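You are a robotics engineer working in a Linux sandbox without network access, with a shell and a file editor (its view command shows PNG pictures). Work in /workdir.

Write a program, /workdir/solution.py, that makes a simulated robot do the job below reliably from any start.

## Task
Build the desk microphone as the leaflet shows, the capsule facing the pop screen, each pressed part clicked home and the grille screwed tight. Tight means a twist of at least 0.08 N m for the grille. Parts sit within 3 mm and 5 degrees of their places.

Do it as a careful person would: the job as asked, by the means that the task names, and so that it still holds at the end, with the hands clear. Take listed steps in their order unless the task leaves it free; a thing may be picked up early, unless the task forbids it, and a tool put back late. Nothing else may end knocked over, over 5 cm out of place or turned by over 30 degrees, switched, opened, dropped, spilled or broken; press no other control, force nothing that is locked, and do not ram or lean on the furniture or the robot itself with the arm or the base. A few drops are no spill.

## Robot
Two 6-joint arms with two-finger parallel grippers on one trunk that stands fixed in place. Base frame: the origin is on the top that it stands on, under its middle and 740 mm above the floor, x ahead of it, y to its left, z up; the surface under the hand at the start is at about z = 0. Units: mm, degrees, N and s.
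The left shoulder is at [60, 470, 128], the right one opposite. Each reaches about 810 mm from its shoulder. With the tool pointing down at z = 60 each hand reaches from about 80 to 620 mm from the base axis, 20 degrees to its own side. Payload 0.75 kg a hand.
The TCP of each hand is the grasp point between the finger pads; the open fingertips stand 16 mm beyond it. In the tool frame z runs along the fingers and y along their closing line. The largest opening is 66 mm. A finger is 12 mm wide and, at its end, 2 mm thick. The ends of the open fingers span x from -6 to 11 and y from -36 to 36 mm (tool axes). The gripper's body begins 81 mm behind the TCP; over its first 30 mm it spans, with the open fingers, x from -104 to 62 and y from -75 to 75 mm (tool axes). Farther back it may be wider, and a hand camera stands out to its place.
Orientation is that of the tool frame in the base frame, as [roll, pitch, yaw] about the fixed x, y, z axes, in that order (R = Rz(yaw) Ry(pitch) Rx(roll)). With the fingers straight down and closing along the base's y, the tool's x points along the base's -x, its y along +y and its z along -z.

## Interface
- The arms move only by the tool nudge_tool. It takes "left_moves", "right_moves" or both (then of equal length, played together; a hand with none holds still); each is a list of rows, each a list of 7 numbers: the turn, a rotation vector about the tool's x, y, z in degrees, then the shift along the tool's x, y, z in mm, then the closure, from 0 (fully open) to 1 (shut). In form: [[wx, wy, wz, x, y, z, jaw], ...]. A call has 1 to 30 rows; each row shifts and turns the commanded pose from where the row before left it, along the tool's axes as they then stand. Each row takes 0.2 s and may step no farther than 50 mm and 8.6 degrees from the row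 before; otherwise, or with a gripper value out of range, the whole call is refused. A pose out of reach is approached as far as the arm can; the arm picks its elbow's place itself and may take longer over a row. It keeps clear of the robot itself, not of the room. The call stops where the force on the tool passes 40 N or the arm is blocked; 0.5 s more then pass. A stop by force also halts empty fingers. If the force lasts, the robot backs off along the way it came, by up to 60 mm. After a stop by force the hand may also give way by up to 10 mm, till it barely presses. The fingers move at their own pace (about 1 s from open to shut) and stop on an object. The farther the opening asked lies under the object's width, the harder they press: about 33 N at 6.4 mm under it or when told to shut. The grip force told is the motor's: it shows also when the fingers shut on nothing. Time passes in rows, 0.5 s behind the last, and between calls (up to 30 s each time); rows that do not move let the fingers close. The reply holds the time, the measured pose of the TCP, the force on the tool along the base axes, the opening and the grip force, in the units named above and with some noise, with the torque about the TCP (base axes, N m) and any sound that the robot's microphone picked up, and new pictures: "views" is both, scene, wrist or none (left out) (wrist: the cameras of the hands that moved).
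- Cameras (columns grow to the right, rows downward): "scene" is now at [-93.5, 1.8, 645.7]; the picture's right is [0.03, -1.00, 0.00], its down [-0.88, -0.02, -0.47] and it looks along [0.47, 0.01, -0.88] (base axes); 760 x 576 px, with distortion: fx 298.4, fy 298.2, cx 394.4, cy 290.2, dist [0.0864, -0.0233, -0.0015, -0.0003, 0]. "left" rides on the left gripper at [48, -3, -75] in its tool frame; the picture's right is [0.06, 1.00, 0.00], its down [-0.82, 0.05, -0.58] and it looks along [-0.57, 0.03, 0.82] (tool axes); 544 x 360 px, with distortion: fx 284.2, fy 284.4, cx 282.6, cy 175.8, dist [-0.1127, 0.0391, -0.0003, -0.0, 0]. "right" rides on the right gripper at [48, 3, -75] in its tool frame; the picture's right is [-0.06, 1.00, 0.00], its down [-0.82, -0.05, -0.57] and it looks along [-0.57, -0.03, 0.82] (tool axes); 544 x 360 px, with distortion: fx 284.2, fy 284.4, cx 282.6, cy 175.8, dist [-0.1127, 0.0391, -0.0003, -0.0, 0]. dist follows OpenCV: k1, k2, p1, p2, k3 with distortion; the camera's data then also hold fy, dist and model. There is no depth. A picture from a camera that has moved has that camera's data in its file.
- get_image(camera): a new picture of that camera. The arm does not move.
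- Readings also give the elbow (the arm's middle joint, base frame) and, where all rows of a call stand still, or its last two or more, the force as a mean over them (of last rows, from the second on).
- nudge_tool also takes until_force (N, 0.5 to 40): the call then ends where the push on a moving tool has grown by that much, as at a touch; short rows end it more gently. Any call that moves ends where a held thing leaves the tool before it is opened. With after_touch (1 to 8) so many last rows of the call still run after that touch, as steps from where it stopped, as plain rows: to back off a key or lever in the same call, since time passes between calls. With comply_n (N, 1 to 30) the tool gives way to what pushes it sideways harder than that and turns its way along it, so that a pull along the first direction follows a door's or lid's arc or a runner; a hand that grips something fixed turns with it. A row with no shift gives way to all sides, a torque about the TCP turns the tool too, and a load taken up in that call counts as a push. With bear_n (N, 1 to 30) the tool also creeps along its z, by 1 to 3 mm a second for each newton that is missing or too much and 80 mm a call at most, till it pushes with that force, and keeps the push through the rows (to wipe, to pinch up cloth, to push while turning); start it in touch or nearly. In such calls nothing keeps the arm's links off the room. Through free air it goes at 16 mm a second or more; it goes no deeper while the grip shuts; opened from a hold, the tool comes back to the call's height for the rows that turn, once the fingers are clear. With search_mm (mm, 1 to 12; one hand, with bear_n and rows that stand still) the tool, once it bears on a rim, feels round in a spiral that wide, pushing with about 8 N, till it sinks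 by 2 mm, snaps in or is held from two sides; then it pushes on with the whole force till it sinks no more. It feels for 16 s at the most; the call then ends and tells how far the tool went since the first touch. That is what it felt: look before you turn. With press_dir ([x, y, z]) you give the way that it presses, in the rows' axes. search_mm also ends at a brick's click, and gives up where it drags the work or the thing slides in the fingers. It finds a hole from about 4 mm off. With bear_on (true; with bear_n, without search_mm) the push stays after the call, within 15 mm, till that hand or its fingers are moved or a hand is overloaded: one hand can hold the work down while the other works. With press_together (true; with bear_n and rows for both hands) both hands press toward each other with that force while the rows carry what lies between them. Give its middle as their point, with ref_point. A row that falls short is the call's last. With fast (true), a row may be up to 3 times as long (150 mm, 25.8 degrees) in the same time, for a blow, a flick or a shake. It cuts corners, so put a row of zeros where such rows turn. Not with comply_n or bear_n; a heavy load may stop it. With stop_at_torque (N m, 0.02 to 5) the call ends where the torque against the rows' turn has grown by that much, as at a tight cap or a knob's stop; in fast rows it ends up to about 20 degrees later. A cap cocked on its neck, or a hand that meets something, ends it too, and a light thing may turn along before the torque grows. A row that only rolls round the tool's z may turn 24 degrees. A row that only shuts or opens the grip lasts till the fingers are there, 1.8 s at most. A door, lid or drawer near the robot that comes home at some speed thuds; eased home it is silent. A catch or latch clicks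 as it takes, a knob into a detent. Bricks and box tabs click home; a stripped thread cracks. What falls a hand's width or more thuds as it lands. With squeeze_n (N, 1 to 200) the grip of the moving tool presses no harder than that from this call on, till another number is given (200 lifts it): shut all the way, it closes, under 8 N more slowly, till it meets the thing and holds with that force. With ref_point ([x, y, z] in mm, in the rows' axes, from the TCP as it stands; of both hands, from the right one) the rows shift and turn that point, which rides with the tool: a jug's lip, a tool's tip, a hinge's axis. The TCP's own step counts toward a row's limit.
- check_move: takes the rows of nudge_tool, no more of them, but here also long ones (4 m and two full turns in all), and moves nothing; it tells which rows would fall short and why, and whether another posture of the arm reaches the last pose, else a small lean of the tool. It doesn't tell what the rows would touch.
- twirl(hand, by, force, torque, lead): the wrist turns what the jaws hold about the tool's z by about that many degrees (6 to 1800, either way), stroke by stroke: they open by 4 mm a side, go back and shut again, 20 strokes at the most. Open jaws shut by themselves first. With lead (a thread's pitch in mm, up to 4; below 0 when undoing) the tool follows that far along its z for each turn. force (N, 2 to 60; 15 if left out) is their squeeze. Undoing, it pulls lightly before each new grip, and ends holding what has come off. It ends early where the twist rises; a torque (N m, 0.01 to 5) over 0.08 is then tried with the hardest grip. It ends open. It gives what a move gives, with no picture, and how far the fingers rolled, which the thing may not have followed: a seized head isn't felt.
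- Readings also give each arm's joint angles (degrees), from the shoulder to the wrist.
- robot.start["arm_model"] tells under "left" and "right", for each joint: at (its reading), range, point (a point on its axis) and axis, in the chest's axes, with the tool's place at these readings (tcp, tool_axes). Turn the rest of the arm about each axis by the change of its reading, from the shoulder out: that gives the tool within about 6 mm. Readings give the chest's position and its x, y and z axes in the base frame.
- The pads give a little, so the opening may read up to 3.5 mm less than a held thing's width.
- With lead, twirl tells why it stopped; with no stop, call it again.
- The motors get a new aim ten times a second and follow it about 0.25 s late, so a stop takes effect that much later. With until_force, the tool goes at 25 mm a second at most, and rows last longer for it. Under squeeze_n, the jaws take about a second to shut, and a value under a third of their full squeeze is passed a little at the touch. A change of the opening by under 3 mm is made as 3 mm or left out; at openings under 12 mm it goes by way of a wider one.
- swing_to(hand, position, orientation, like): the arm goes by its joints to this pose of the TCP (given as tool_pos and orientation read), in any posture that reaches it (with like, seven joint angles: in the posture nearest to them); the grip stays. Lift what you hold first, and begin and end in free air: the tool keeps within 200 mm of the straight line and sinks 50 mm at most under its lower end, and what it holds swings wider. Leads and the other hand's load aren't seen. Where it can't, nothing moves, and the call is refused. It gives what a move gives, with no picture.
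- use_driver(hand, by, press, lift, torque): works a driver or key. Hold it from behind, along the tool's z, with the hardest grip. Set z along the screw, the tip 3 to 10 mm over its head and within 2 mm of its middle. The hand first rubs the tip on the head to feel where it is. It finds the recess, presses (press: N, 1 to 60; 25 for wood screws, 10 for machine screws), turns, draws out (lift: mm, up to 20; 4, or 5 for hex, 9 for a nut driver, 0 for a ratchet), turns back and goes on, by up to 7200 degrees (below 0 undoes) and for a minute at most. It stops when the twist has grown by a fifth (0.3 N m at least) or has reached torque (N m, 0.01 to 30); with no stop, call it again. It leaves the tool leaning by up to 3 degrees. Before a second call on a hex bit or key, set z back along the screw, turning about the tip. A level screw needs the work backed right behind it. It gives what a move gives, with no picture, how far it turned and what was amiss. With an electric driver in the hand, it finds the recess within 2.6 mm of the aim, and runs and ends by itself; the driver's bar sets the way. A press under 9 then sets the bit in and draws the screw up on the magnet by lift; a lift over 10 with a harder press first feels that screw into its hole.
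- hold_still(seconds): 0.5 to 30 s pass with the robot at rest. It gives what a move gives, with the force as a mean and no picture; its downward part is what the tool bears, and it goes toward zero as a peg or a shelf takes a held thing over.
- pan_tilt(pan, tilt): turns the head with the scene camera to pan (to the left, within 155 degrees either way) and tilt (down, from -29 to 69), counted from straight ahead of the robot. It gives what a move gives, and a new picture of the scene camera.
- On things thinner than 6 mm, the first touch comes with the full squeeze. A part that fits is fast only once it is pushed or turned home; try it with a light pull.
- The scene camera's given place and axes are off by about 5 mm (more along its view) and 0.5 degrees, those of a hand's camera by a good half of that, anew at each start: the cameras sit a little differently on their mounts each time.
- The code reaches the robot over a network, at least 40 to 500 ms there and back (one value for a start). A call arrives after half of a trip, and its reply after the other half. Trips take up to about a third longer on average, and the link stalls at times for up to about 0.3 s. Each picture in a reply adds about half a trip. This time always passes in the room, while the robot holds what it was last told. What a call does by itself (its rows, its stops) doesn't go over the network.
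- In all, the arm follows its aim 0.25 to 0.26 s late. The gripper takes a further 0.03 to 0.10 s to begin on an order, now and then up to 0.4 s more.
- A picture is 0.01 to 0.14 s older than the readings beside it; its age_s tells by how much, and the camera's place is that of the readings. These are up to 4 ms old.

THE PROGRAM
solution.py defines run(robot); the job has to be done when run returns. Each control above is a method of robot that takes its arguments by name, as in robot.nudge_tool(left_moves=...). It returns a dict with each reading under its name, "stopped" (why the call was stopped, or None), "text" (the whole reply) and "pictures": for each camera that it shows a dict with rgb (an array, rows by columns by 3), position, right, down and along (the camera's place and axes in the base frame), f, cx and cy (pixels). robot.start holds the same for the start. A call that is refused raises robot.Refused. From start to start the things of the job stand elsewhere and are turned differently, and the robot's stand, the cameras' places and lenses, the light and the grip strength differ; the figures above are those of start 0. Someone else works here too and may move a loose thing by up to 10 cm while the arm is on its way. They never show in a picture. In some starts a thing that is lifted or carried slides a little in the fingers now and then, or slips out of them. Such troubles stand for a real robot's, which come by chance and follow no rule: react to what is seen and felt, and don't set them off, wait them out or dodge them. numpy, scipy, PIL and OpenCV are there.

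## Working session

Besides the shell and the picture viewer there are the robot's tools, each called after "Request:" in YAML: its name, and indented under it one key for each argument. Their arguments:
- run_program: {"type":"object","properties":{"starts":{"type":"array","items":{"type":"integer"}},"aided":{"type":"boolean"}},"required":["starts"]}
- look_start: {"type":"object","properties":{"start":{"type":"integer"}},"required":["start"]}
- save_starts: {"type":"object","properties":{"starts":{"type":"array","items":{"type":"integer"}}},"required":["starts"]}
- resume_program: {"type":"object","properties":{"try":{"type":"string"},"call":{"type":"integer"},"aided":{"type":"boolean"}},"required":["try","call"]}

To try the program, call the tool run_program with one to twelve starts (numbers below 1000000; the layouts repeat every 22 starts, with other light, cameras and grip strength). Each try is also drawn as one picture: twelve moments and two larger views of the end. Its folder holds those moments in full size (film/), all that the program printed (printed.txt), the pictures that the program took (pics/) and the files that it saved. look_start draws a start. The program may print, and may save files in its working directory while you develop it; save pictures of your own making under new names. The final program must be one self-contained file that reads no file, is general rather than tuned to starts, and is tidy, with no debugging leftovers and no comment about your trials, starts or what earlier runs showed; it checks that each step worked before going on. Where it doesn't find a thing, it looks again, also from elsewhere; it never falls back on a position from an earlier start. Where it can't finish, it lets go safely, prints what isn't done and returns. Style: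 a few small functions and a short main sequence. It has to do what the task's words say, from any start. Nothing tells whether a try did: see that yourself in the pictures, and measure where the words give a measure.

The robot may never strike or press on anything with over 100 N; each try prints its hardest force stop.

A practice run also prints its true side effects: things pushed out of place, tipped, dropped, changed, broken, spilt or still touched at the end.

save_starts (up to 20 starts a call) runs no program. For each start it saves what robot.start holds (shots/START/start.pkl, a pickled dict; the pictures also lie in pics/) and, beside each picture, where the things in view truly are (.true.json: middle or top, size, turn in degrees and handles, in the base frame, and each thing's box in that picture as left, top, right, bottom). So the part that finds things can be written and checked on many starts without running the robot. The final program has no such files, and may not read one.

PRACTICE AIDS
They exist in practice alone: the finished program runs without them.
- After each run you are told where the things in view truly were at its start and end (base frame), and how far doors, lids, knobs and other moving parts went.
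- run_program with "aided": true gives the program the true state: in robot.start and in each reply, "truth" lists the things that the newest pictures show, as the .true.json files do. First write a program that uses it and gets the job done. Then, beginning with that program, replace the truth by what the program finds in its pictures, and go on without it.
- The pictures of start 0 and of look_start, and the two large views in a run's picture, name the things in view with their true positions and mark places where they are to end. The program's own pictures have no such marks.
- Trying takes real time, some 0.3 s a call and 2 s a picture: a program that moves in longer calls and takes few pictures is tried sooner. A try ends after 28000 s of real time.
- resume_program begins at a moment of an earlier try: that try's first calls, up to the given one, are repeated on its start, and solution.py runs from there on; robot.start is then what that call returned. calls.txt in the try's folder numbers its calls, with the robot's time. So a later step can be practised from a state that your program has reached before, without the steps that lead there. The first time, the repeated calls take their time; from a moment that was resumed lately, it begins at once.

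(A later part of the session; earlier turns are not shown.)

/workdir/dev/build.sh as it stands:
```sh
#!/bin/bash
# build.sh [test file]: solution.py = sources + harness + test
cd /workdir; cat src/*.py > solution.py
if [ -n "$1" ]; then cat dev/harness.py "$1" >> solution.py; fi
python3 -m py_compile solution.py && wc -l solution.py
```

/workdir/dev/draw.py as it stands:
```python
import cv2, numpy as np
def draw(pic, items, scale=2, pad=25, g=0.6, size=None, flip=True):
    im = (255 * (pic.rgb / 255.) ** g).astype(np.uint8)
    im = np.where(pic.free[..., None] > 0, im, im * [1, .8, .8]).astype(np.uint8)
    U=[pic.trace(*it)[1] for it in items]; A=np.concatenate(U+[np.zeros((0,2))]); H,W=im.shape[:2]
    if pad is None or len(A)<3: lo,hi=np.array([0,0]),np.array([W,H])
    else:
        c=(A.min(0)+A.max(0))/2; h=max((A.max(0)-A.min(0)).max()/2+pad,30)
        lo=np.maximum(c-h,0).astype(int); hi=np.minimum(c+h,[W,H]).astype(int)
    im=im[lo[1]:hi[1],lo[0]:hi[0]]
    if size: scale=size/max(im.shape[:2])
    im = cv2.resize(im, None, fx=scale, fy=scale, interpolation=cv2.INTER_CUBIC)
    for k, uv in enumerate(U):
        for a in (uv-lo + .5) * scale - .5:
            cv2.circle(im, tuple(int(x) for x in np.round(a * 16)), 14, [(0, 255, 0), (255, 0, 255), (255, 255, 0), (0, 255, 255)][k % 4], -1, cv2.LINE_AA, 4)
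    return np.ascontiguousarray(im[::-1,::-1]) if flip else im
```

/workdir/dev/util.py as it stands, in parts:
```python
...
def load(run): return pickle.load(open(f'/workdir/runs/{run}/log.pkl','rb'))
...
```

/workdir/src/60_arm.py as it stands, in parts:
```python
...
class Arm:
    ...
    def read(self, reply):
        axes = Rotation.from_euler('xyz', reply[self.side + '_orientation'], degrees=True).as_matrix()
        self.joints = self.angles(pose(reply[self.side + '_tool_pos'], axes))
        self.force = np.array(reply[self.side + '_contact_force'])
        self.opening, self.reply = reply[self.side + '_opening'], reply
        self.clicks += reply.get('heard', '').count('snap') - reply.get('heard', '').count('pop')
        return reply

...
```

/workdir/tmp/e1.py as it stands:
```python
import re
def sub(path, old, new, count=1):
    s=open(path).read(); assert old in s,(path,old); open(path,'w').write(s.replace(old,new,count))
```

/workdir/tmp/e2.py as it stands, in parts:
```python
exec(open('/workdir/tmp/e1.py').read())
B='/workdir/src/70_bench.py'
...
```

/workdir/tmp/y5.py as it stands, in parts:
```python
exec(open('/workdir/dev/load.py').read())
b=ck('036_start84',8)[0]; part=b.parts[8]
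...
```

```bash
cd /workdir; cat src/70_bench.py src/75_finding.py
```

```text
# ---------------------------------------------------------------- the bench

POLE = [Solid(116, 0, 14), Solid(92, 0, 82), Solid(44, 0, 700, shift(12) @ turn(Y, -15))]
BASE = [Solid(210, 0, 80), Solid(140, 80, 160)]
WALL = [Solid((3000, 300), 0, 900, shift(y=270))]  # what may stand behind the leaflet
RAISES = np.array([[0, a, b, 0, -a - b, 0] for a in (0, -5, -12, -22, -36, -50) for b in (0, -10, -25, -45, 15, 35)])
LIFTS = np.array([shift(z=up) for up in (0, 40, 100, 200)])
RETREATS = np.array([shift(z=-back) for back in (0, 40, 100)])
STEPS = np.array(list(itertools.product(*[(-2, 0, 2)] * 3, *[(-4, 0, 4)] * 2, [0])))


def ways_out(arm, joints, gaps, climbs):
    """Postures near the given one: raised, drawn back, and in so many small steps toward wider gaps."""
    tools = LIFTS[:, None] @ arm.tool(joints) @ RETREATS
    postures = [*joints + RAISES[1:], *arm.solve(tools.reshape(-1, 4, 4)[1:])]
    for _ in range(climbs):
        options = joints + STEPS
        joints = options[(gaps(options) - 3 * arm.strain(options).clip(0, 99)).argmax()]
        postures.append(joints)
    return np.clip(postures, LOWEST + 1, HIGHEST - 1)


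class Bench:
    """The two arms and all that stands between them."""

    def __init__(self, robot):
        self.robot, self.belief = robot, Belief()
        self.arms = [Arm(robot, side, self.belief) for side in ('left', 'right')]
        self.foot, self.rack, self.leaflet, self.parts = make_foot(), make_rack(), make_leaflet(), make_parts()
        self.loose = [self.foot, self.leaflet, self.rack, *sorted(self.parts, key=Thing.plainness)]
        self.standing = []  # the things whose places are known
        for thing in self.loose:
            thing.spot = self.belief.unknown(np.zeros(6), np.zeros(6))

    def put(self, thing, rest, spot, sigma):
        """Notes that a thing stands at a spot: x, y, yaw and, unless it lies flat on the table, lift and lean."""
        thing.rest = rest
        thing.spot.reset([*spot, 0, 0, 0][:6], [*sigma, 0, 0, 0][:6])
        if thing not in self.standing:
            self.standing.append(thing)

    def place(self, thing, T, rest, sigma):
        """Notes that a thing was found at T, resting in that way."""
        spot = T @ inv(rest)
        free_turn = len(thing.turns) > 2 and abs(rest[2, 2]) > 0.9
        self.put(thing, rest, [*spot[:2, 3], heading(spot[:, 0]), spot[2, 3]], [sigma, sigma, 0 if free_turn else 4])

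    def lose(self, part):
        """Notes that a part is not where it was thought to be, and may lie any way up."""
        part.astray = True
        if part in self.standing:
            self.standing.remove(part)

    def leave(self, thing, T):
        """Notes that a thing was let go at T."""
        middle = apply(T, thing.points()).mean(0)
        self.put(thing, shift(*-middle) @ T, [*middle[:2], 0, middle[2]], [1.5, 1.5, 1.5, 1.5, 2, 2])

    def join(self, part):
        """Notes that a part is now one with the foot; where it has a slot, the next part has to be turned like it."""
        if part.slot:
            askew = between(self.foot.pose() @ self.seat(part, part.pose()), part.pose())[2].clip(-3, 3)
            for each in self.parts[self.parts.index(part):][:2]:
                each.seat = each.seat @ turn(Z, askew)
        for arm in self.arms:
            arm.clicks *= not part.clicks
        self.loose.remove(part)
        self.standing.remove(part)
        self.foot.fitted += tuple(moved(part.shape, part.seat))

    def clicked(self):
        """Whether one more fit is home than when the last part that clicks was joined."""
        return sum(arm.clicks for arm in self.arms) > 0

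    def seat(self, part, T):
        """Of the poses in which a part may sit on the foot, the nearest to T."""
        seats = part.seat @ turn(Z, part.turns)
        return seats[angle_between(self.foot.pose() @ seats, T).argmin()]

    def seated(self, part):
        """Whether a part stands on its seat, or so little above it as it does before it is made fast."""
        if part not in self.standing:
            return False
        miss = between(self.foot.pose() @ self.seat(part, part.pose()), part.pose())
        return np.linalg.norm(miss[:2]) < 6 and np.linalg.norm(miss[3:5]) < 4 and abs(miss[5]) < part.play + 1

    def holder(self):
        return next((arm for arm in self.arms if arm.load), None)

    def other(self, arm):
        return self.arms[arm is self.arms[0]]

    def fixed(self):
        return POLE + [solid for arm in self.arms for solid in moved(BASE, shift(*arm.shoulder[:2]))]

    def solids(self, skip=()):
        return [solid for thing in self.standing if thing not in skip for solid in thing.placed()]

    # keeping clear

    def clearance(self, arm, joints, opening, load=np.zeros((0, 3)), skip=(), support=None, tips=0):
        """The smallest gap between the arm and the things, for each of the postures.

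        The fingers count as that much farther from the table and from the support as tips says.
        """
        centres, radii = arm.balls(joints, opening, load)
        gap = centres[..., 2]
        for solid in support.placed() if support in self.standing else ():
            gap = np.minimum(gap, solid.distance(centres))
        gap = gap + tips * (radii < 12)
        wall = moved(WALL, self.leaflet.pose()) if self.leaflet in self.standing else []
        for solid in self.fixed() + wall + self.solids([*skip, support]):
            gap = np.minimum(gap, solid.distance(centres))
        return (gap - radii).min(-1)

    def apart(self, arm, joints, opening, load=np.zeros((0, 3))):
        """The smallest gap between the arm in these postures and the other one as it stands."""
        other = self.other(arm)
        (a, ra), (b, rb) = arm.balls(joints, opening, load), other.balls(other.joints, other.opening)
        return (np.linalg.norm(a[..., None, :] - b, axis=-1) - ra[:, None] - rb).min((-1, -2))

    def route(self, arm, goal, margin=25, climbs=0):
        """A path of joint angles to the goal that keeps clear, by way of raised or drawn back postures where needed."""
        load = apply(arm.held, arm.load.points()) if arm.load else np.zeros((0, 3))
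        ends = np.array([arm.joints, goal])

        def gaps(path):
            return np.minimum(self.clearance(arm, path, arm.opening, load), self.apart(arm, path, arm.opening, load))

        def clear(path):
            away = np.linalg.norm(arm.tool(path)[:, None, :3, 3] - arm.tool(ends)[:, :3, 3], axis=-1)
            return gaps(path) >= np.minimum((tight + 0.15 * away).min(1), margin)

        tight = np.minimum(gaps(ends) - 1.5, margin)
        vias = np.vstack([PARKED, *(ways_out(arm, end, gaps, climbs) for end in ends)])
        nodes = np.vstack([ends, vias[np.isfinite(arm.strain(vias)) & clear(vias)]])
        lengths, known, refusals = np.linalg.norm(nodes - nodes[:, None], axis=-1) + 5, set(), 0
        while refusals < 15:
            total, onward = dijkstra(lengths, indices=1, return_predecessors=True)
            if np.isinf(total[0]):
                break
            legs = [(0, onward[0])]
            while legs[-1][1] != 1:
                legs.append((legs[-1][1], onward[legs[-1][1]]))
            for a, b in sorted(set(legs) - known, key=min):
                if not clear(np.linspace(nodes[a], nodes[b], int(abs(nodes[a] - nodes[b]).max() / 1.5) + 2)).all():
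                    break
                known.add((a, b))
            else:
                paths = [arm.pace(nodes[a], nodes[b]) for a, b in legs]
                path = np.vstack(paths)
                barred = arm.barred(path)
                if not barred:
                    return path
                a, b = legs[np.searchsorted(np.cumsum([len(part) for part in paths]), barred[0] * len(path) - 0.5)]
                refusals += 1
            lengths[a, b] = lengths[b, a] = np.inf
        if margin > 8:
            return self.route(arm, goal, margin / 2 if climbs else margin, 20)
        raise Trouble(f'the {arm.side} arm finds no clear way')

    def park(self, arm):
        if abs(arm.joints - PARKED)[:3].max() > 15:
            arm.follow(self.route(arm, PARKED))

    def go(self, arm, target, margin=25):
        self.park(self.other(arm))
        arm.follow(self.route(arm, arm.solve(target), margin))

    # looking

    def look(self, arm, thing, picture=None, needed=SEEN):
        """Fits a standing thing in the hand's picture and learns from it; tells whether it is there."""
        picture = picture or arm.picture()
        arm.offsets.loosen([0.03] * 6)
        unknowns = [arm.offsets, arm.flange, thing.spot]

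        def model():
            return inv(arm.camera()) @ thing.pose()

        cover = moved(self.solids([thing]), inv(arm.camera()))
        cover += moved(arm.load.shape, inv(arm.mount) @ arm.held) if arm.load else []
        prior, _, covariance = self.belief.predict(model, unknowns)
        quality, seen, covariance = thing.fit(picture, prior, covariance, cover)
        if quality < needed:
            return False
        if thing.slot:  # a turn about its own axis says nothing about the arm
            thing.rest = thing.rest @ turn(Z, between(prior, seen)[2])
        self.belief.learn(model, unknowns, seen, covariance)
        return True

    def review(self, arm, part, picture=None):
        """Looks at the foot and at a part on it; tells whether both are there and the part hides what it should."""
        picture, foot = picture or arm.picture(), self.foot
        if not (self.look(arm, foot, picture) and self.look(arm, part, picture)):
            return False
        view = inv(arm.camera())
        return picture.shows_through(foot.solids(), view @ foot.pose(), moved(part.placed(), view)) < 0.36

    def viewpoints(self, arm, point, distance, thing, margin):
        """Clear tool poses, with their costs, that show the point past the fingertips: easy and new ones first."""
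        sight = turn(Y, -16)[:3, 2] * distance + arm.mount[:3, 3]
        poses = np.array([pose(point) @ turn(Z, a) @ turn(Y, 106 + slope) @ pose(-sight)
                          for a in ANY_TURN for slope in (53, 68, 83)])
        joints = arm.solve(poses)
        cost = arm.strain(joints) + abs(joints - arm.joints).max(-1) / 60
        cost += np.where(self.clearance(arm, joints, arm.opening) < margin, np.inf, 0)
        for T in thing.views if thing else ():
            cost += 4 * np.maximum(1 - angle_between(T, poses) / 80, 0)
        sights = np.linspace((poses @ arm.mount)[:, :3, 3], point, 25)
        for solid in self.fixed() + self.solids([thing]):
            cost += 3 * (solid.distance(sights).min(0) < 12)
        return [(cost[k], poses[k]) for k in np.argsort(cost) if np.isfinite(cost[k])]


# ---------------------------------------------------------------- finding things in a picture

GRID = 3  # mm between the places that are tried
PLACES = np.stack(np.meshgrid(np.arange(-360, 660, GRID), np.arange(-540, 540, GRID), [0.0]), -1)[:, :, 0]
LIKELY, SURE = 0.2, 0.3  # the scores from which a find is worth a closer look, and is taken without one
HEAD_VIEWS = (0, 69), (0, 45), (50, 65), (-50, 65), (150, 65)


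def oddness(means, tint):
    """How unlike a tint the means of Picture.tints are; about 1 is still the same."""
    looks = np.concatenate([means[..., :3], np.sqrt(abs(means[..., 3:4] - means[..., :1] ** 2))], -1)
    return np.linalg.norm((looks - tint) / ([0.3, 0.08, 0.1, 0.15] + np.abs(tint) * [0.25, 0.5, 0.6, 0.2]), axis=-1)


def box_sum(image, mm):
    return cv2.boxFilter(image, -1, (int(mm / GRID) | 1,) * 2, normalize=False)


class Search:
    """The search for one thing in one picture.

    Colours and bare table round about tell where to try, the outline tells whether it is there.
    In a hand's picture it keeps to the surroundings of the aim, the point that was looked at.
    """

    def __init__(self, bench, picture, thing, aim=None):
        self.bench, self.picture, self.thing, self.aim, self.view = bench, picture, thing, aim, inv(picture.camera)
        self.others = others = bench.fixed() + bench.solids([thing, *bench.parts] if thing is bench.rack else [thing])
        self.cover, self.places = moved(others, self.view), PLACES.copy()
        plates = moved(bench.foot.shape[:1], bench.foot.pose()) if bench.foot in bench.standing and thing.astray else []
        for plate in plates:
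            self.places[plate.distance(PLACES + 10 * Z) < 0, 2] = PLATE
        screens = [solid for solid in others if not any((solid.frame == plate.frame).all() for plate in plates)]
        self.open = picture.free * (1 - self.shade(screens))
        near = self.pixels(PLACES[np.linalg.norm(PLACES - [200, 0, 0], axis=-1) < 330])
        u, v = near[picture.shows(near)].round().astype(int).T
        table = self.open[v, u] * (1 - self.shade(plates)[v, u]) > 0
        self.tints = picture.tints((v[table], u[table]) if table.sum() > 100 else picture.free > 0)
        grey = np.exp(-((self.tints[..., :3] / np.float32([0.9, 0.16, 0.16])) ** 2).sum(-1) ** 2)
        smooth = 1 - cv2.dilate(picture.edge_maps().max(0), np.ones((2, 2))) ** 10
        self.bare = np.maximum(grey, self.shade(plates)) * smooth

    def shade(self, solids):
        return cv2.dilate(self.picture.silhouette(solids, self.view), np.ones((5, 5))).astype(np.float32)

    def pixels(self, points):
        seen = apply(self.view, points.reshape(-1, 3))
        return np.where(seen[:, 2:] > 40, self.picture.project(seen), -9).reshape(*points.shape[:-1], 2)

    def span(self, T, mm):
        """How many pixels so many mm are at T."""
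        return int(mm * self.picture.lens[0, 0] / np.linalg.norm((self.view @ T)[:3, 3])) + 1

    def proposals(self, rest, count):
        """The places that suit the thing best."""
        size = np.ptp(apply(rest, self.thing.points()), axis=0)
        width, around = 0.9 * np.sqrt(size[0] * size[1]), size[:2].max() + 0.7 * size[2] + 6
        at = self.pixels(self.places + size[2] / 2 * Z).astype(np.float32)
        seen, tints, bare = (cv2.remap(image, at, None, cv2.INTER_LINEAR)
                             for image in (self.open, self.tints * self.open[..., None], self.bare * self.open))
        area = box_sum(seen, width) + 0.01
        rim, bare_rim = (box_sum(image, around + 24) - box_sum(image, around) + 5 for image in (seen, bare))
        odd = 0.6 * oddness(box_sum(tints, width) / area[..., None], self.thing.tint) + 2 * (1 - area / area.max()) ** 2
        odd += 2 * (1 - bare_rim / rim) + 3 * (box_sum(bare, width) / area) ** 2
        for place in self.thing.not_at:
            odd[np.linalg.norm(PLACES[..., :2] - place, axis=-1) < 25] = np.inf
        if self.aim is not None:
            aside = np.linalg.norm((PLACES - self.aim)[..., :2], axis=-1)
            odd[aside > 180] = np.inf
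            yield self.places[np.unravel_index(aside.argmin(), aside.shape)]
        for _ in range(count):
            row, column = np.unravel_index(odd.argmin(), odd.shape)
            if odd[row, column] < 3.3:
                yield self.places[row, column]
            cv2.circle(odd, (int(column), int(row)), int(0.9 * width / GRID), 9, -1)

    def rate(self, T, reach):
        """Slides the thing from T onto the edges near by: its score and its pose, at the same height."""
        shape, eye = [*self.thing.shape, *self.thing.grain], self.picture.camera[:3, 3]
        votes, seen = self.picture.slide(shape, self.view @ T, reach, self.cover)
        middle = self.thing.points().mean(0)
        before, after = apply(T, [middle])[0], apply(self.picture.camera @ seen, [middle])[0]
        return votes, pose(eye + (after - eye) * (before - eye)[2] / (after - eye)[2] - before) @ T

    def in_view(self, T):
        """The share of its outline that shows if the thing is at T."""
        seen, shape = self.view @ T, self.thing.shape
        return self.picture.trace(shape, seen, self.cover)[3].sum() / outline(shape, inv(seen)[:3, 3])[2].sum()

    def judge(self, T, reach=3):
        """How surely the thing is at T, by its outline, its colours and what is round it, with that pose trimmed."""
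        votes, T = self.rate(T, reach)
        inside = self.picture.silhouette(self.thing.shape, self.view @ T)
        rim = (cv2.dilate(inside, np.ones((15, 15))) - cv2.dilate(inside, np.ones((7, 7)))) * self.open
        if not inside.any() or votes <= 0:
            return 0, T
        odd = oddness(np.average(self.tints[inside > 0], 0, self.open[inside > 0] + 0.02), self.thing.tint)
        alone = ((rim * self.bare).sum() + 20) / (rim.sum() + 20)
        return votes * np.sqrt(self.in_view(T)) * np.exp(-odd ** 2 / 6) * (0.25 + 0.75 * alone), T

    def has_room(self, T, height):
        """Whether all else leaves room for the thing at T, at that height above its lowest point."""
        points = apply(T, self.thing.points())
        core = (0.7 * points + 0.3 * points.mean(0)) * [1, 1, 0] + (points[:, 2].min() + height) * Z
        return all(solid.distance(core).min() > 0 for solid in self.others)

    def on_table(self, rest):
        """Poses in which the thing may rest in that way."""
        radius = np.linalg.norm(np.ptp(apply(rest, self.thing.points())[:, :2], axis=0)) / 2
        for place in self.proposals(rest, 3 if radius > 70 else 6):
            pixels = self.span(pose(place), radius)
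            step = np.clip(300 / pixels, 8, 15)
            tries = [self.rate(T, int(0.6 * pixels) + 4) for T in self.turned(pose(place) @ rest, rest, step)]
            for _, T in sorted(tries, key=lambda t: -t[0])[:3]:
                finer = T @ inv(rest) @ turn(Z, step / 3 * np.arange(-2, 3)) @ rest
                yield max((self.rate(F, int(0.1 * pixels) + 2) for F in finer), key=lambda t: t[0])[1]

    def turned(self, T, rest, step):
        """All the different poses that come of turning the thing on the spot."""
        span = 360 / len(self.thing.turns) if abs(rest[2, 2]) > 0.9 else 360
        return T @ inv(rest) @ turn(Z, np.arange(0, span, step)) @ rest

    def finds(self):
        """What was found, the likeliest first: scores, poses, and the parts of the poses that are the rests."""
        bench, thing, upright = self.bench, self.thing, []
        if thing.berth is not None and bench.rack in bench.standing:
            upright += [T for T in bench.rack.pose() @ turn(Z, HALF_TURN) @ thing.berth if self.has_room(T, 25)]
        if thing.astray:
            upright += [bench.foot.pose() @ thing.seat @ shift(z=z) for z in (1, thing.depth)]
        finds = [(*self.judge(T, self.span(T, 15)), shift(z=T[2, 3])) for T in upright
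                 if all(np.linalg.norm(T[:2, 3] - place) > 25 for place in thing.not_at)]
        for rest in thing.rests():
            finds += [(*self.judge(T), rest) for T in self.on_table(rest) if self.has_room(T, 5)]
        if thing is bench.leaflet:
            finds = [(score, T, rest) for score, T, rest in finds if T[:3, 1] @ T[:3, 3] > 0]  # it faces the robot
        return sorted(finds, key=lambda find: -find[0] * (0.8 if lean(find[1]) > 150 else 1))

    def sharpen(self, T, rest):
        """In a close picture: the score and the pose of the best fit near T."""
        A = np.column_stack([between(rest, twist(v) @ rest) for v in np.eye(6)])
        covariance = A * np.square([0.3, 0.3, 5, 3, 3, 0.5]) @ A.T
        quality, seen, _ = self.thing.fit(self.picture, self.view @ T, covariance, self.cover, 6)
        T = self.picture.camera @ seen
        return np.sqrt(quality * self.judge(T, 1)[0]), T


def notice(bench, picture, thing, needed, aim=None):
    """Searches a picture for a thing and notes where it is; tells whether it was found."""
    for score, T, rest in Search(bench, picture, thing, aim).finds()[:1]:
        if score > needed:
            bench.place(thing, T, rest, 6)
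            thing.score = score if aim is None else 0
            return True
    return False


def still_there(bench, picture, thing):
    """Whether a picture from the head leaves no doubt that a thing is where it was."""
    if thing not in bench.standing:
        return False
    search = Search(bench, picture, thing)
    if search.in_view(thing.pose()) < 0.5 or (thing in bench.parts and bench.seated(thing)):
        return True
    before, thing.score = thing.score, search.judge(thing.pose(), 5)[0]
    return thing.score > max(0.7 * before, 0.15)


def head_picture(bench, pan, tilt):
    """A picture from the head, whose camera is set right by the foot once the hands have measured that."""
    picture = Picture(bench.robot.pan_tilt(pan=pan, tilt=tilt)['pictures']['scene'])
    if bench.foot in bench.standing and bench.foot.spot.sigma[0] < 4:
        score, T = Search(bench, picture, bench.foot).judge(bench.foot.pose(), 9)
        if score > max(0.8 * bench.foot.score, SURE):
            picture.camera[:3, 3] += (bench.foot.pose() - T)[:3, 3]
    return picture


def survey(bench):
    """Parks the arms and turns the head until every loose thing is either where it was or found anew."""
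    for arm in bench.arms:
        bench.park(arm)
    picture = functools.cache(lambda view: head_picture(bench, *view))
    held = [arm.load for arm in bench.arms]
    parts = [thing for thing in bench.loose if thing in bench.parts and thing not in held]
    for group in ([bench.foot, bench.leaflet, bench.rack], parts):
        missing = [thing for thing in group if not still_there(bench, picture(HEAD_VIEWS[0]), thing)]
        for view, needed in itertools.product(HEAD_VIEWS, (0.5, 0.4, SURE, LIKELY)):
            missing = [thing for thing in missing if not notice(
                bench, picture(view), thing, max(needed, SURE * (thing in (bench.foot, bench.rack))))]
    bench.standing = [thing for thing in bench.standing if thing not in missing]


def approach(bench, arms, point, distance, thing=None, margin=25):
    """Brings the camera of the handiest arm to look at a point, at a thing from a new side; gives that arm."""
    views = [(cost + np.linalg.norm(point - arm.shoulder) / 60, arm, T) for arm in arms
             for cost, T in bench.viewpoints(arm, point, distance, thing, margin)[:12]]
    for _, arm, T in sorted(views, key=lambda view: view[0]):
        if permitted(bench, arm, T):
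            if thing:
                thing.views += (T,)
            bench.go(arm, T, margin)
            return arm
    return None


def sweep(bench, parts):
    """Looks all over the table with the hands' cameras for those of the parts that the head does not see."""
    for aim in np.array(list(itertools.product((320, 60), (-330, -110, 110, 330), [0.0]))):
        missing = [part for part in parts if part not in bench.standing]
        arm = missing and approach(bench, bench.arms, aim, 320)
        if arm:
            picture = arm.picture()
            for part in missing:
                notice(bench, picture, part, SURE, aim)


def inspect(bench, part):
    """Looks closely at a part, from further sides while in doubt; tells whether it is there, or near by."""
    aim, searches, guesses = part.middle(), [], []
    for needed in (0.42, 0.25, LIKELY):
        arm = approach(bench, bench.arms, aim, 170 + np.ptp(part.points()) / 2, part)
        if arm is None:
            break
        search = Search(bench, arm.picture(), part, aim)
        searches.append(search)
        guesses += [(search.sharpen(T, rest)[1], rest) for _, T, rest in search.finds()[:6]]
        scores = [np.mean([each.sharpen(*guess)[0] for each in searches]) for guess in guesses]
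        if max(scores, default=0) > needed:
            bench.place(part, *guesses[np.argmax(scores)], 3)
            if (bench.review if bench.seated(part) else bench.look)(arm, part, search.picture):
                return True
    return False


def locate(bench, part):
    """Makes sure of where everything is, and of the foot and the part exactly."""
    survey(bench)
    if bench.foot.spot.sigma[0] > 4:
        arm = approach(bench, bench.arms, bench.foot.middle(), 260, bench.foot)
        if not (arm and bench.look(arm, bench.foot)):
            raise Trouble('the foot is not where it seemed to be')
    if bench.holder() or (bench.seated(part) and not part.astray):
        return
    sweep(bench, [part])
    if part not in bench.standing:
        part.astray, part.not_at = True, ()
        raise Trouble(f'the {part.name} is nowhere to be seen')
    seemed = part.middle()[:2]
    if not inspect(bench, part):
        part.not_at += (seemed,)
        bench.standing.remove(part)
        raise Trouble(f'the {part.name} is not where it seemed to be')
```

```bash
cd /workdir; cat src/80_plans.py src/85_steps.py src/90_main.py
```

```text
# ---------------------------------------------------------------- choosing grasps

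BACK_OFF = 45  # how far behind a grasp the hand stops to look
HOVER = 18  # how far above everything a part is brought over its seat
FINGER_FACE = np.linspace(np.linspace([-0.5, 0, 15], [9.2, 0, 15], 9), np.linspace([-15, 0, -25], [17, 0, -25], 9), 11)


def fits_hand(part, grasp):
    """Whether a part in this grasp is clear of the hand's body, and of the fingers but for where they pinch it."""
    faces = FINGER_FACE.reshape(-1, 3) + Y * (grasp.width / 2 + 0.7)
    points = apply(grasp.pose, np.vstack([HAND_BALLS[:, :3], faces, faces * [1, -1, 1]]))
    needed = np.r_[HAND_BALLS[:, 3] + 6, np.zeros(2 * len(faces))]
    return all((solid.distance(points) > needed).all() for solid in part.shape)


def holds(bench, part, T, grasps, support=None, lift=25):
    """The ways to hold a part at T, coming from behind and going up by lift: {(arm, grasp): [(cost, tool), ...]}."""
    found = {}
    for arm, grasp in itertools.product(bench.arms, grasps):
        for tool in T @ turn(Z, part.turns) @ grasp.pose:
            if tool[2, 2] < 0.1 and np.linalg.norm(tool[:3, 3] - HAND * tool[:3, 2] - arm.shoulder) < 610:
                found.setdefault((arm, grasp.opening), []).append((grasp, tool))
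    ways = {}
    for (arm, opening), options in found.items():
        tools = np.array([tool for _, tool in options])
        joints = arm.solve(np.array([tools, tools @ shift(z=-BACK_OFF), shift(z=lift) @ tools]))
        cost = arm.strain(joints).max(0) + np.where(np.ptp(joints, axis=0).max(-1) < 40, 0, np.inf)
        cost += 12 * np.maximum((tools @ arm.mount)[:, 2, 2] + 0.4, 0)  # a camera that looks up misses the table
        which = np.isfinite(cost)
        touch = bench.clearance(arm, joints[:, which], opening, skip=[part]).min(0)
        room = bench.clearance(arm, joints[:, which], opening, skip=[part], support=support, tips=20).min(0)
        cost[which] += 16 * np.maximum(1 - room / 22, 0) ** 3 + np.select([touch < -5, touch < -0.5], [np.inf, 15])
        for k in np.argsort(cost)[:np.isfinite(cost).sum()]:
            ways.setdefault((arm, options[k][0]), []).append((cost[k], tools[k]))
    return ways


@dataclass
class Carry:
    cost: float
    arm: Arm
    grasp: Grasp
    start: np.ndarray  # the tool's pose at the pick
    goal: np.ndarray  # and where it lets go
    tip: float = None  # how the part is to rest on the table; None: it goes to its seat


def carries(starts, goals, tip=None):
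    """The ways for one hand to get from the starts to the goals, the easiest first."""
    found = []
    for arm, grasp in [key for key in starts if key in goals]:
        for (a, start), (b, goal) in itertools.product(starts[arm, grasp][:4], goals[arm, grasp][:3]):
            swing = abs(arm.solve(start) - arm.solve(goal)).max() / 200
            found.append(Carry((grasp.cost if tip is None else 0) + a + b + swing, arm, grasp, start, goal, tip))
    return sorted(found, key=lambda carry: carry.cost)


def permitted(bench, arm, tool):
    """Whether the robot lets the hand come to this pose, and a little beyond, without meeting its own body."""
    bench.park(bench.other(arm))
    around = arm.solve(np.array([shift(x, y) @ tool for x, y in ((4, 0), (0, 4), (-4, 0), (0, -4))]))
    stops = arm.joints, drawn_in(arm.joints), drawn_in(around[0]), around[0]
    path = np.vstack([*(np.linspace(a, b, 8)[1:] for a, b in zip(stops, stops[1:])), around])
    return max(arm.barred(path), default=0) < 0.85


def first_permitted(bench, ways):
    known = {}
    for way in itertools.takewhile(lambda _: len(known) < 120, sorted(ways, key=lambda way: way.cost)):
        for tool in (way.start, way.goal):
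            if (way.arm, tool.tobytes()) not in known:
                known[way.arm, tool.tobytes()] = permitted(bench, way.arm, tool)
            if not known[way.arm, tool.tobytes()]:
                break
        else:
            return way
    return None


def free_places(bench, part, tip):
    """Poses on the table, well clear of all else, where a part could be laid: the handiest first."""
    rest, solids = part.resting(tip), bench.fixed() + bench.solids([part])
    yaws = (0,) if tip in (0, 180) else range(0, 360, 30)
    spots = np.array(list(itertools.product(range(60, 361, 20), range(-320, 321, 20), [15])))
    room = np.min([solid.distance(spots) for solid in solids], 0)
    merit, places = np.minimum(room, 90) - np.linalg.norm(spots - [220, 0, 0], axis=1) / 8, []
    while len(places) < 8 * len(yaws) and merit.max() > -np.inf:
        spot = spots[merit.argmax()]
        merit[np.linalg.norm(spots - spot, axis=1) < 70] = -np.inf
        places += [shift(*spot[:2]) @ turn(Z, yaw) @ rest for yaw in yaws]
    return [T for T in places if min(solid.distance(apply(T, part.points())).min() for solid in solids) > 15]


def relays(bench, part, tips, starts, seats):
    """The ways to lay a part on the table in the first of the tips from which its seat can be reached."""
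    found = []
    for tip in tips:
        for T in free_places(bench, part, tip):
            there = holds(bench, part, T, dict.fromkeys(grasp for _, grasp in [*starts, *seats]))
            onward = carries(there, seats) if part.turn_shows(tip) else []
            for way in carries(starts, there, tip)[:4]:
                way.cost += onward[0].cost + 4 if onward else 40 + tip
                found.append(way)
        if any(way.cost < 40 for way in found):
            break
    return found


def plan(bench, part, handicap=0):
    """The next carry: straight to the seat, else to a place on the table from which the seat is easier to reach.

    The handicap counts against the straight way.
    """
    seating, spare = ([grasp for grasp in group if fits_hand(part, grasp)] for group in (part.grasps, part.spare))
    holder = bench.holder()
    if holder:
        seating.append(Grasp(inv(holder.held), holder.width, handicap))
        starts = {(holder, seating[-1]): [(0, holder.tool())]}
    else:
        starts = holds(bench, part, part.pose(), seating + spare, bench.rack)
    seats = holds(bench, part, bench.foot.pose() @ part.seat, seating, bench.foot, part.depth + part.above + HOVER)
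    straight = carries(starts, seats) if handicap < np.inf and part.turn_shows(lean(part.pose())) else []
    best = first_permitted(bench, straight)
    if best and best.cost < 9:
        return best
    best = first_permitted(bench, relays(bench, part, sorted(part.tips), starts, seats) + [best] * bool(best))
    for tip in (70, 50, 25, 0) if holder else ():  # as flat as the hand can lay it
        best = best or first_permitted(bench, relays(bench, part, [tip], starts, {}))
    if best is None:
        raise Trouble(f'no hand can take the {part.name} further')
    return best


# ---------------------------------------------------------------- handling parts

ASIDES = [far * turn(Z, way)[:2, 0] for far, step in ((0, 180), (1.2, 90), (2.5, 45)) for way in range(0, 360, step)]


def check_hold(bench, arm, picture, sigma=(0.3, 0.7, 0.3, 0.5, 0.2, 0.5)):
    """Fits the held part in the hand's picture, as it was and as if it had slid in the fingers a little or far."""
    prior, cover = inv(arm.mount) @ arm.held, moved(bench.solids(), inv(arm.camera()))
    pad = inv(arm.held) @ shift(*PAD)
    A = np.column_stack([untwist(pad @ twist(v) @ inv(pad)) for v in np.eye(6)])
    best, little, far = 0.15, (1, 5, 2, 3, 0.4, 3), (6, 20, 5, 7, 0.5, 7)
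    for spread, along in ((sigma, 0), (little, 0), (far, 0), (far, -14), (far, 14)):
        if spread is far and best > 0.55:
            return
        quality, seen, _ = arm.load.fit(picture, prior @ shift(z=along), A * np.square(spread) @ A.T, cover)
        turned, slid = np.linalg.norm(between(prior @ pad, seen @ pad).reshape(2, 3), axis=1)
        before, after = (picture.trace(arm.load.shape, T, cover)[3].sum() + 5 for T in (prior, seen))
        merit = quality * np.sqrt(min(after / before, 1)) - min(0.015 * (turned + slid), 0.17)
        if merit > best + 0.03:
            best, arm.held = merit, arm.mount @ seen


def let_go(bench, arm):
    """Opens the hand, backs off and notes where the part was left."""
    arm.relax()
    if arm.load:
        bench.leave(arm.load, arm.tool() @ arm.held)
    arm.load = None
    arm.grip(arm.opening + SPARE)
    arm.line(arm.tool() @ shift(z=-BACK_OFF))
    arm.grip(WIDEST)


def lift(bench, arm):
    """Lifts what the hand has just taken; where the rack comes along, it puts both down again."""
    rack, before = bench.rack, arm.camera()
    arm.line(shift(z=25) @ arm.tool())
    if arm.load.berth is not None and rack in bench.standing:
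        picture, cover = arm.picture(), moved(arm.load.shape, inv(arm.mount) @ arm.held)
        stayed, came = (rack.fit(picture, inv(camera) @ rack.pose(), np.diag([4, 9, 16, 25, 25, 1]), cover)[0]
                        for camera in (arm.camera(), before))
        if came > max(2 * stayed, 0.4):
            arm.press(PAD, 25)
            let_go(bench, arm)
            raise Trouble('the rack came along')


def pick(bench, part, way):
    """Looks at a part from just behind the grasp, takes it and lifts it."""
    arm, grasp = way.arm, inv(part.pose()) @ way.start
    bench.go(arm, way.start @ shift(z=-BACK_OFF))
    part.spot.loosen([3, 3, 0, 0, 0, 0])
    if not bench.look(arm, part):
        raise Trouble(f'the {part.name} is not where it was')
    tool = part.pose() @ grasp
    arm.jaw = 1 - way.grasp.opening / WIDEST
    arm.line(tool @ shift(z=-18))
    arm.settle(tool, tolerance=0.9, away=-tool[:3, 2])
    arm.relax()
    arm.grip(0, squeeze_n=part.squeeze)
    if not max(way.grasp.width - 5, 2) < arm.opening < way.grasp.width + 2.5:
        arm.grip(max(way.grasp.opening - SPARE, arm.opening))
        let_go(bench, arm)
        part.astray = True
        raise Trouble(f'the fingers missed the {part.name}')
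    arm.load, arm.held, arm.width = part, inv(arm.tool()) @ part.pose(), arm.opening
    arm.held = shift(y=-(arm.held @ grasp @ shift(*PAD))[1, 3]) @ arm.held
    bench.standing.remove(part)
    part.astray, part.not_at, part.views = False, (), ()
    check_hold(bench, arm, arm.picture(), (1, 0.7, 2.5, 1, 0.5, 0.7))
    lift(bench, arm)


def set_down(bench, part, way):
    """Lays the held part on the table."""
    arm = way.arm
    places = way.goal @ inv(way.grasp.pose) @ turn(Z, part.turns)
    T = places[angle_between(places @ inv(arm.held), way.goal).argmin()]
    bench.go(arm, shift(z=25) @ T @ inv(arm.held))
    check_hold(bench, arm, arm.picture())
    arm.settle(shift(z=4) @ T @ inv(arm.held), arm.held[:3, 3], 1.5)
    arm.press(arm.held[:3, 3], 4)
    let_go(bench, arm)
    if way.tip not in part.tips:
        return bench.lose(part)
    rest, part.laid, part.score = part.resting(way.tip), (way.tip,), 0
    yaw = heading(T[:3, 2]) if 30 < way.tip < 150 else heading(T[:3, 1]) - 90
    bench.put(part, rest, [*(T[:2, 3] - (turn(Z, yaw) @ rest)[:2, 3]), yaw], [2, 2, 3])


def fit_on(bench, part, way):
    """Brings the held part over its seat, lowers it and presses it home; where it catches, it aims again."""
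    arm, hover = way.arm, part.depth + part.above + HOVER
    seat = bench.seat(part, way.goal @ arm.held)

    def target(height):
        return shift(z=height) @ bench.foot.pose() @ seat @ inv(arm.held)

    def height():
        return (arm.tool() @ arm.held - bench.foot.pose() @ seat)[2, 3]

    def take_aim():
        picture = arm.picture()
        check_hold(bench, arm, picture)
        return bench.look(arm, bench.foot, picture)

    bench.go(arm, target(hover))
    for _ in range(4):
        before = arm.held
        if not take_aim():
            bench.foot.spot.loosen([5, 5, 3, 0, 0, 0])
            raise Trouble('the foot is not where it was')
        if abs(between(before, arm.held)).max() < 4:
            break
        arm.line(target(hover))
    arm.line(target(hover - 9))
    caught = part.depth
    for aside in ASIDES:
        joints = arm.solve(target(0))
        if arm.strain(joints) == np.inf or bench.clearance(arm, joints, arm.opening, support=bench.foot, tips=20) < 1:
            break
        arm.line(target(caught + 6), 8)
        take_aim()
        arm.settle(shift(*aside) @ target(caught + 3), arm.held[:3, 3], 0.5)
        arm.press(arm.held[:3, 3], height(), part.play if part.clicks else -np.inf, part.wiggle)
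        arm.relax()
        bench.foot.spot.loosen([0.3, 0.3, 0.2, 0, 0, 0])
        take_aim()
        if (part.clicks and bench.clicked()) or -3 < height() < part.play:
            let_go(bench, arm)
            part.home = part.clicks and bench.clicked()
            if not bench.review(arm, part) and not part.home:
                bench.lose(part)
            return
        caught = height() if 0 < height() < part.depth - 6 else part.depth
    arm.line(target(hover))
    way = plan(bench, part, handicap=30)
    if way.tip is not None:
        set_down(bench, part, way)
    raise Trouble(f'the {part.name} does not go onto its seat')


def reach_over(bench, part, grasps):
    """Brings a hand to a seated part in one of the grasps, a look away from it; gives the arm and the tool's pose."""
    tops = holds(bench, part, bench.foot.pose() @ part.seat @ shift(z=part.play / 2), grasps, bench.foot, 0)
    way = first_permitted(bench, carries(tops, tops))
    if way is None:
        raise Trouble(f'no hand reaches the top of the {part.name}')
    grasp = inv(bench.foot.pose()) @ way.start
    bench.go(way.arm, way.start @ shift(z=-BACK_OFF))
    if not (bench.review(way.arm, part) and bench.seated(part)):
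        bench.lose(part)
        raise Trouble(f'the {part.name} is not where it was')
    return way.arm, bench.foot.pose() @ grasp


def push_home(bench, part):
    """Presses a seated part down with the shut fingertips until it clicks."""
    top = shift(z=part.points()[:, 2].max() + 3)
    arm, tool = reach_over(bench, part, [Grasp(top @ turn(Y, 180 + t) @ shift(*-END), 0, abs(t) / 5) for t in UPRIGHT])
    arm.grip(0)
    arm.line(tool @ shift(z=-12))
    arm.settle(tool, END)
    arm.press(END, 3 + part.play / 2, np.inf)
    arm.relax()
    arm.line(shift(z=20) @ arm.tool())
    arm.grip(WIDEST)
    part.home = bench.clicked()
    if not part.home:
        raise Trouble(f'the {part.name} does not click')


def screw_down(bench, part):
    """Turns the seated grille from above until a further try at the full twist gains nothing."""
    arm, tool = reach_over(bench, part, [Grasp(shift(z=48) @ turn(Y, 180), 50)])
    tool = tool @ twist(arm.flange.value)
    arm.line(tool @ shift(z=-18))
    for _ in range(14):
        arm.settle(tool, tolerance=1)
        arm.relax()
        reply = arm.read(bench.robot.twirl(hand=arm.side, by=240, force=25, torque=0.15, lead=1.0))
        part.wound += reply['fingers rolled']
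        stuck = bool(reply['stopped']) and reply['fingers rolled'] < 10
        arm.slack = np.zeros(6)
        arm.follow([arm.solve(tool @ shift(z=-BACK_OFF * stuck))])
        if stuck:
            break
    bench.foot.spot.loosen([4, 4, 5, 0, 0, 0])
    part.spot.loosen([2, 2, 0, 3, 1, 1])
    if not (bench.review(arm, part) and bench.seated(part)):
        bench.lose(part)
        raise Trouble(f'the {part.name} is not where it was')
    part.home = stuck and 'torque asked for' in reply['stopped'] and part.wound > 600
    if not part.home:
        raise Trouble(f'the {part.name} does not get tight')


# ---------------------------------------------------------------- the job

def calibrate(bench, arm):
    """Learns the errors of an arm's readings by looking at the foot from three sides."""
    foot, seen = bench.foot, 0
    while seen < 3:
        if len(foot.views) > 7 or not approach(bench, [arm], foot.middle(), 240 if seen else 300, foot, 45):
            raise Trouble(f'the {arm.side} hand does not see the foot')
        if bench.look(arm, foot, needed=0.36):
            seen += 1
        else:
            survey(bench)
    foot.views = ()


def get_ready(bench):
    """Parks the arms, calibrates them and finds all the things."""
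    for arm in bench.arms:
        arm.find_mount()
        arm.follow([arm.joints - [0, 12, 0, 0, 0, 0], drawn_in(arm.joints), PARKED])
    survey(bench)
    if bench.foot not in bench.standing:
        raise Trouble('the foot is nowhere to be seen')
    for arm in bench.arms:
        calibrate(bench, arm)
    bench.standing = [bench.foot]
    survey(bench)
    sweep(bench, bench.parts)


def advance(bench, part):
    """Takes a part one carry further; tells whether it is now fast on its seat."""
    locate(bench, part)
    if not (part.home or bench.seated(part)):
        way = plan(bench, part)
        if not way.arm.load:
            pick(bench, part, way)
        (fit_on if way.tip is None else set_down)(bench, part, way)
    if bench.seated(part) and not part.home:
        if part.clicks:
            push_home(bench, part)
        if part.screws:
            screw_down(bench, part)
        return True
    return part.home


def install(bench, part):
    """Fits one part to the microphone; after a trouble it looks afresh and goes on from there."""
    for _ in range(12):
        try:
            if advance(bench, part):
                return bench.join(part)
        except (Trouble, bench.robot.Refused) as trouble:
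            print(f'Trying again: {trouble}.')
            for arm in bench.arms:
                if arm.jaw and not arm.load:
                    arm.relax()
                    arm.grip(WIDEST)
    raise Trouble(f'the {part.name} could not be fitted')


def clear_hands(bench):
    """Lays down what a hand still holds and parks the arms."""
    arm = bench.holder()
    if arm:
        set_down(bench, arm.load, plan(bench, arm.load, handicap=np.inf))
    for arm in bench.arms:
        bench.park(arm)


def run(robot):
    bench = Bench(robot)
    try:
        get_ready(bench)
        for part in bench.parts:
            install(bench, part)
    except (Trouble, robot.Refused) as trouble:
        print(f'Stopped: {trouble}. Not fitted:', ', '.join(part.name for part in bench.parts if part in bench.loose))
    try:
        clear_hands(bench)
    except (Trouble, robot.Refused) as trouble:
        print(f'The hands are not clear: {trouble}.')
```

```bash
cd /workdir; cat >> tmp/p.py <<'EOF'
EOF
python3 - <<'EOF'
exec(open('/workdir/tmp/e1.py').read())
sub('/workdir/dev/load.py', "    return b", "    for a in b[0].arms: a.__dict__.setdefault('clicks',0)\n    return b")
EOF
tail -4 dev/load.py; awk 'length>120{print FILENAME": "FNR}' src/*.py; cat dev/harness.py; cat dev/t5.py; cp -r src tmp/src_038; dev/build.sh dev/t5.py; df -h /workdir | tail -1
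```

```text
        for key,v in new.__dict__.items():
            if key not in ('spot','rest','home','fitted','laid','astray','not_at','score','views','wound'): setattr(old,key,v)
    for a in b[0].arms: a.__dict__.setdefault('clicks',0)
    return b


# ================================================================ development harness
import pickle, os, sys, time, traceback, glob
sys.path.insert(0, '/workdir/dev')
from draw import draw
np.set_printoptions(precision=2, suppress=True, linewidth=220)
TRUE = {'foot': 'microphone foot', 'rack': 'parts rack', 'leaflet': 'microphone leaflet'}
class Rec:
    def __init__(s, robot):
        s._r = robot; s.start = robot.start; s.Refused = robot.Refused; s.n = 0; s.t = robot.start['time']; s.truth = {}; s.note(robot.start); s.log = []; s.last=robot.start
    def note(s, r):
        for t in r.get('truth') or []: s.truth[t['name']] = t
    def __getattr__(s, n):
        if n.startswith('__'): raise AttributeError(n)
        f = getattr(s._r, n)
        def g(**k):
            if s.n > 1150: raise SystemError('too many calls')
            try: r = f(**k)
            except s.Refused as e: say('REFUSED', n, e); s.n += 1; raise
            s.n += 1; s.t = r.get('time', s.t); s.note(r); s.last=r
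            s.log.append((n, k, {a: b for a, b in r.items() if a != 'pictures'}))
            if r.get('heard'): say('   SOUND', r['heard'])
            if n == 'twirl': say('   twirl', r[k['hand'] + '_tool_pos'], r['stopped'], r.get('fingers rolled'))
            elif r.get('stopped'): say('   STOPPED', r['stopped'])
            return r
        return g
REC = None; FITS = []; SEARCHES = []
LOGF = None
def say(*a):
    global LOGF
    LOGF = LOGF or open('dev.txt', 'w')
    _print(f'[{REC.n} {REC.t:.0f}]' if REC else '', *a, file=LOGF, flush=True)
_print = print
def print(*a): say('PRINT', *a); _print(f'[{REC.n}]', *a)
def picdata(p): return dict(png=cv2.imencode('.png', p.rgb)[1], free=np.packbits(p.free), lens=p.lens, dist=p.distortion, camera=p.camera.copy())
def coverdata(cover): return [(c.round,c.half,c.frame,c.bore,c.mark) for c in cover]
_fit = Picture.fit
def fit(self, shape, prior, covariance, cover=(), tries=40):
    t = time.process_time(); out = _fit(self, shape, prior, covariance, cover, tries)
    if tries != 40: return out
    fr = sys._getframe(2); name = getattr(sys._getframe(1).f_locals.get('self'), 'name', '?')
    say(f'  fit{len(FITS)} {fr.f_code.co_name} {name} q={out[0]:.2f} d', between(prior, out[1]), 'prior', np.sqrt(np.diag(covariance)).round(1), f'{time.process_time()-t:.1f}s')
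    im = draw(self, [(shape, out[1], cover)], size=400, pad=20)
    cv2.putText(im, f'{len(FITS)} {name} {out[0]:.2f}', (4, 16), 0, .55, (255, 255, 0), 1, cv2.LINE_AA)
    os.makedirs('fits', exist_ok=True); cv2.imwrite(f'fits/{len(FITS):03d}.jpg', im[..., ::-1])
    FITS.append(dict(picdata(self), name=name, fn=fr.f_code.co_name, prior=prior, cov=covariance, out=out, cover=coverdata(cover), n=REC.n))
    return out
Picture.fit = fit
traced_slot = Picture.slot_turn
def slot_turn(self, *a):
    r = traced_slot(self, *a)
    if sys._getframe(2).f_code.co_name != 'sharpen': say('      slot', r)
    return r
Picture.slot_turn = slot_turn
def truth_of(thing): return REC.truth.get(TRUE.get(thing.name, thing.name))
def miss(thing, T=None):
    t = truth_of(thing)
    if t is None: return '?'
    p = apply(thing.pose() if T is None else T, thing.points()); d = (p.min(0) + p.max(0)) / 2 - t['centre']
    return f'{np.linalg.norm(d[:2]):.0f}' + ('!!' if np.linalg.norm(d[:2]) > 20 and thing.name != 'leaflet' else '')
def wrap(main):
    def run(robot):
        global REC
        REC = Rec(robot)
        try: main(REC)
        except Exception: say(traceback.format_exc()); _print(traceback.format_exc()[-900:])
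        pickle.dump(FITS, open('fits.pkl', 'wb')); pickle.dump(REC.log, open('calls.pkl', 'wb'))
        _print('calls', REC.n, 'time', REC.t, 'cpu', round(time.process_time()))
    return run
Rec.__getstate__ = lambda s: {}
def traced(owner, name, after=None, before=None):
    f = owner[name] if isinstance(owner, dict) else getattr(owner, name)
    def g(*a, **k):
        if before: before(*a, **k)
        r = f(*a, **k)
        if after: after(r, *a, **k)
        return r
    if isinstance(owner, dict): owner[name] = g
    else: setattr(owner, name, g)
G = globals(); AIM = [None]
def _cmd(r, arm, commands, **k):
    extra = [l for l in arm.reply['text'].split('\n') if not re.match(r'(left_|right_|time|chest|head|left joints|right joints|truth|stops so far)', l) and l.strip()]
    if AIM[0] is not None:
        T, p = AIM[0]; say('     ', sys._getframe(2).f_code.co_name, 'off', apply(arm.tool(), [p])[0] - apply(T, [p])[0], 'rot', between(T, arm.tool())[:3].round(1), 'F', arm.force, 'op', arm.opening, *extra)
    elif extra and 'views' not in k: say('     ', *extra)
traced(Arm, 'command', _cmd)
def _aim(arm, T, p=PAD, *a, **k): AIM[0] = (T, p)
def _noaim(*a, **k): AIM[0] = None
traced(Arm, 'settle', _noaim, _aim)
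traced(Arm, 'press', _noaim, lambda arm, p, depth, *a, **k: (_aim(arm, shift(z=-depth) @ arm.tool(), p), say('    press', round(depth, 1))))
traced(Arm, 'follow', None, _noaim)
traced(Arm, 'grip', lambda r, arm, o, **k: say('    grip', round(o, 1), '->', arm.opening, arm.reply[arm.side + '_grasp_force']))
def show(w): return f'{w.cost:.1f} {w.arm.side} w{w.grasp.width} tip {w.tip} tilt {lean(w.start @ turn(X, 180)):.0f} {lean(w.goal @ turn(X, 180)):.0f} {w.arm.solve(w.start).round()} {w.arm.solve(w.goal).round()} to {w.goal[:3, 3].round()}'
traced(G, 'plan', lambda w, b, p, **k: say('  plan', show(w)))
for _n in ('pick', 'set_down', 'fit_on', 'push_home', 'screw_down', 'inspect', 'locate'):
    traced(G, _n, None, lambda b, p, *a, _n=_n: say(' ' + _n.upper(), p.name))
traced(G, 'sweep', None, lambda b, ps: [p for p in ps if p not in b.standing] and say(' SWEEP', [p.name for p in ps if p not in b.standing]))
def _best(r, s):
    r = r[0] if r else (0,)
    if r[0] > 0.1: say(f'    search {s.thing.name} {r[0]:.2f} at', r[1][:3, 3].round(), f'lean {lean(r[1]):.0f} miss', miss(s.thing, r[1]))
    else: say(f'    search {s.thing.name} {r[0]:.2f}')
traced(Search, 'finds', _best)
traced(Bench, 'place', lambda r, b, t, T, rest, sg: sg == 3 and say('    placed', t.name, T[:3, 3].round(), f'lean {lean(T):.0f} miss', miss(t)))
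traced(G, 'still_there', lambda r, b, p, t: r or t not in b.standing or say(f'    doubt {t.name} {t.score:.2f} miss', miss(t)))
HEAD = []
def _head(p, b, pan, tilt):
    say('   head', pan, tilt); HEAD.append((p, REC.n))
traced(G, 'head_picture', _head, lambda *a: _noaim())
def _survey(r, b):
    say('  survey', ' '.join(f'{t.name.split()[-1]}:' + (f'{t.score:.2f}/{miss(t)}' if t in b.standing else 'NONE') for t in b.loose))
    p, n = HEAD[0]; HEAD.clear(); os.makedirs('heads', exist_ok=True)
    cv2.imwrite(f'heads/{n:04d}.jpg', draw(p, [(t.solids(), inv(p.camera) @ t.pose()) for t in b.standing], scale=2, pad=None, flip=False)[..., ::-1])
traced(G, 'survey', _survey)
def _seated(r, b, p):
    if p in b.standing and sys._getframe(2).f_code.co_name == 'advance' and np.linalg.norm((p.pose() - b.foot.pose() @ p.seat)[:3, 3]) < 40:
        say('   seated', r, 'home', p.home, between(b.foot.pose() @ b.seat(p, p.pose()), p.pose()))
traced(Bench, 'seated', _seated)
traced(Bench, 'join', lambda r, b, p: say('  JOINED', p.name, truth_of(p) and {k: v for k, v in truth_of(p).items() if k in ('centre', 'yaw', 'size')}))
class Pk(pickle.Pickler):
    def persistent_id(s, o):
        if o is REC: return 'REC'
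        if isinstance(o, type) and G.get(o.__name__) is o and o.__name__ != 'Rotation': return o.__name__
class Up(pickle.Unpickler):
    def persistent_load(s, n): return G[n]
def checkpoint(bench, part):
    for arm in bench.arms: arm.reply = {a: b for a, b in arm.reply.items() if a != 'pictures'}
    k = bench.parts.index(part)
    with open(f'ck{k}.pkl', 'wb') as f: Pk(f).dump((bench, k, REC.n, REC.t))
    say(f'==== {k} {part.name}')
traced(G, 'install', None, checkpoint)
def restore(robot):
    """the newest checkpoint whose arms stand as the robot does now"""
    for path in sorted(glob.glob('/workdir/runs/*/ck*.pkl'), key=os.path.getmtime)[::-1][:900]:
        try: bench, k, n, t = Up(open(path, 'rb')).load()
        except Exception: continue
        if all(np.abs(np.array(a.reply[a.side + '_tool_pos']) - robot.start[a.side + '_tool_pos']).max() < 15 for a in bench.arms) and abs(t - robot.start['time']) < 1:
            robot.n = n; say('restored', path)
            for old, new in zip([bench.foot, *bench.parts], [make_foot(), *make_parts()]):
                if old in bench.parts[k:]:
                    for key, v in new.__dict__.items():
                        if key not in ('spot', 'rest', 'home', 'fitted', 'laid', 'astray', 'not_at', 'score', 'views', 'wound', 'seat'): setattr(old, key, v)
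            for a in bench.arms: a.__dict__.setdefault('clicks', 0)
            return bench, k
    raise Exception('no checkpoint')
_run = run
def main(robot):
    if robot.start['time'] == 0: return _run(robot)
    bench, k = restore(robot)
    try:
        for part in bench.parts[k:k + UPTO]: install(bench, part)
    except Trouble as t: print('Stopped', t)
    clear_hands(bench)
UPTO = 11
run = wrap(main)

1942 solution.py
/dev/vda        252G   12G   71G  14% /
```

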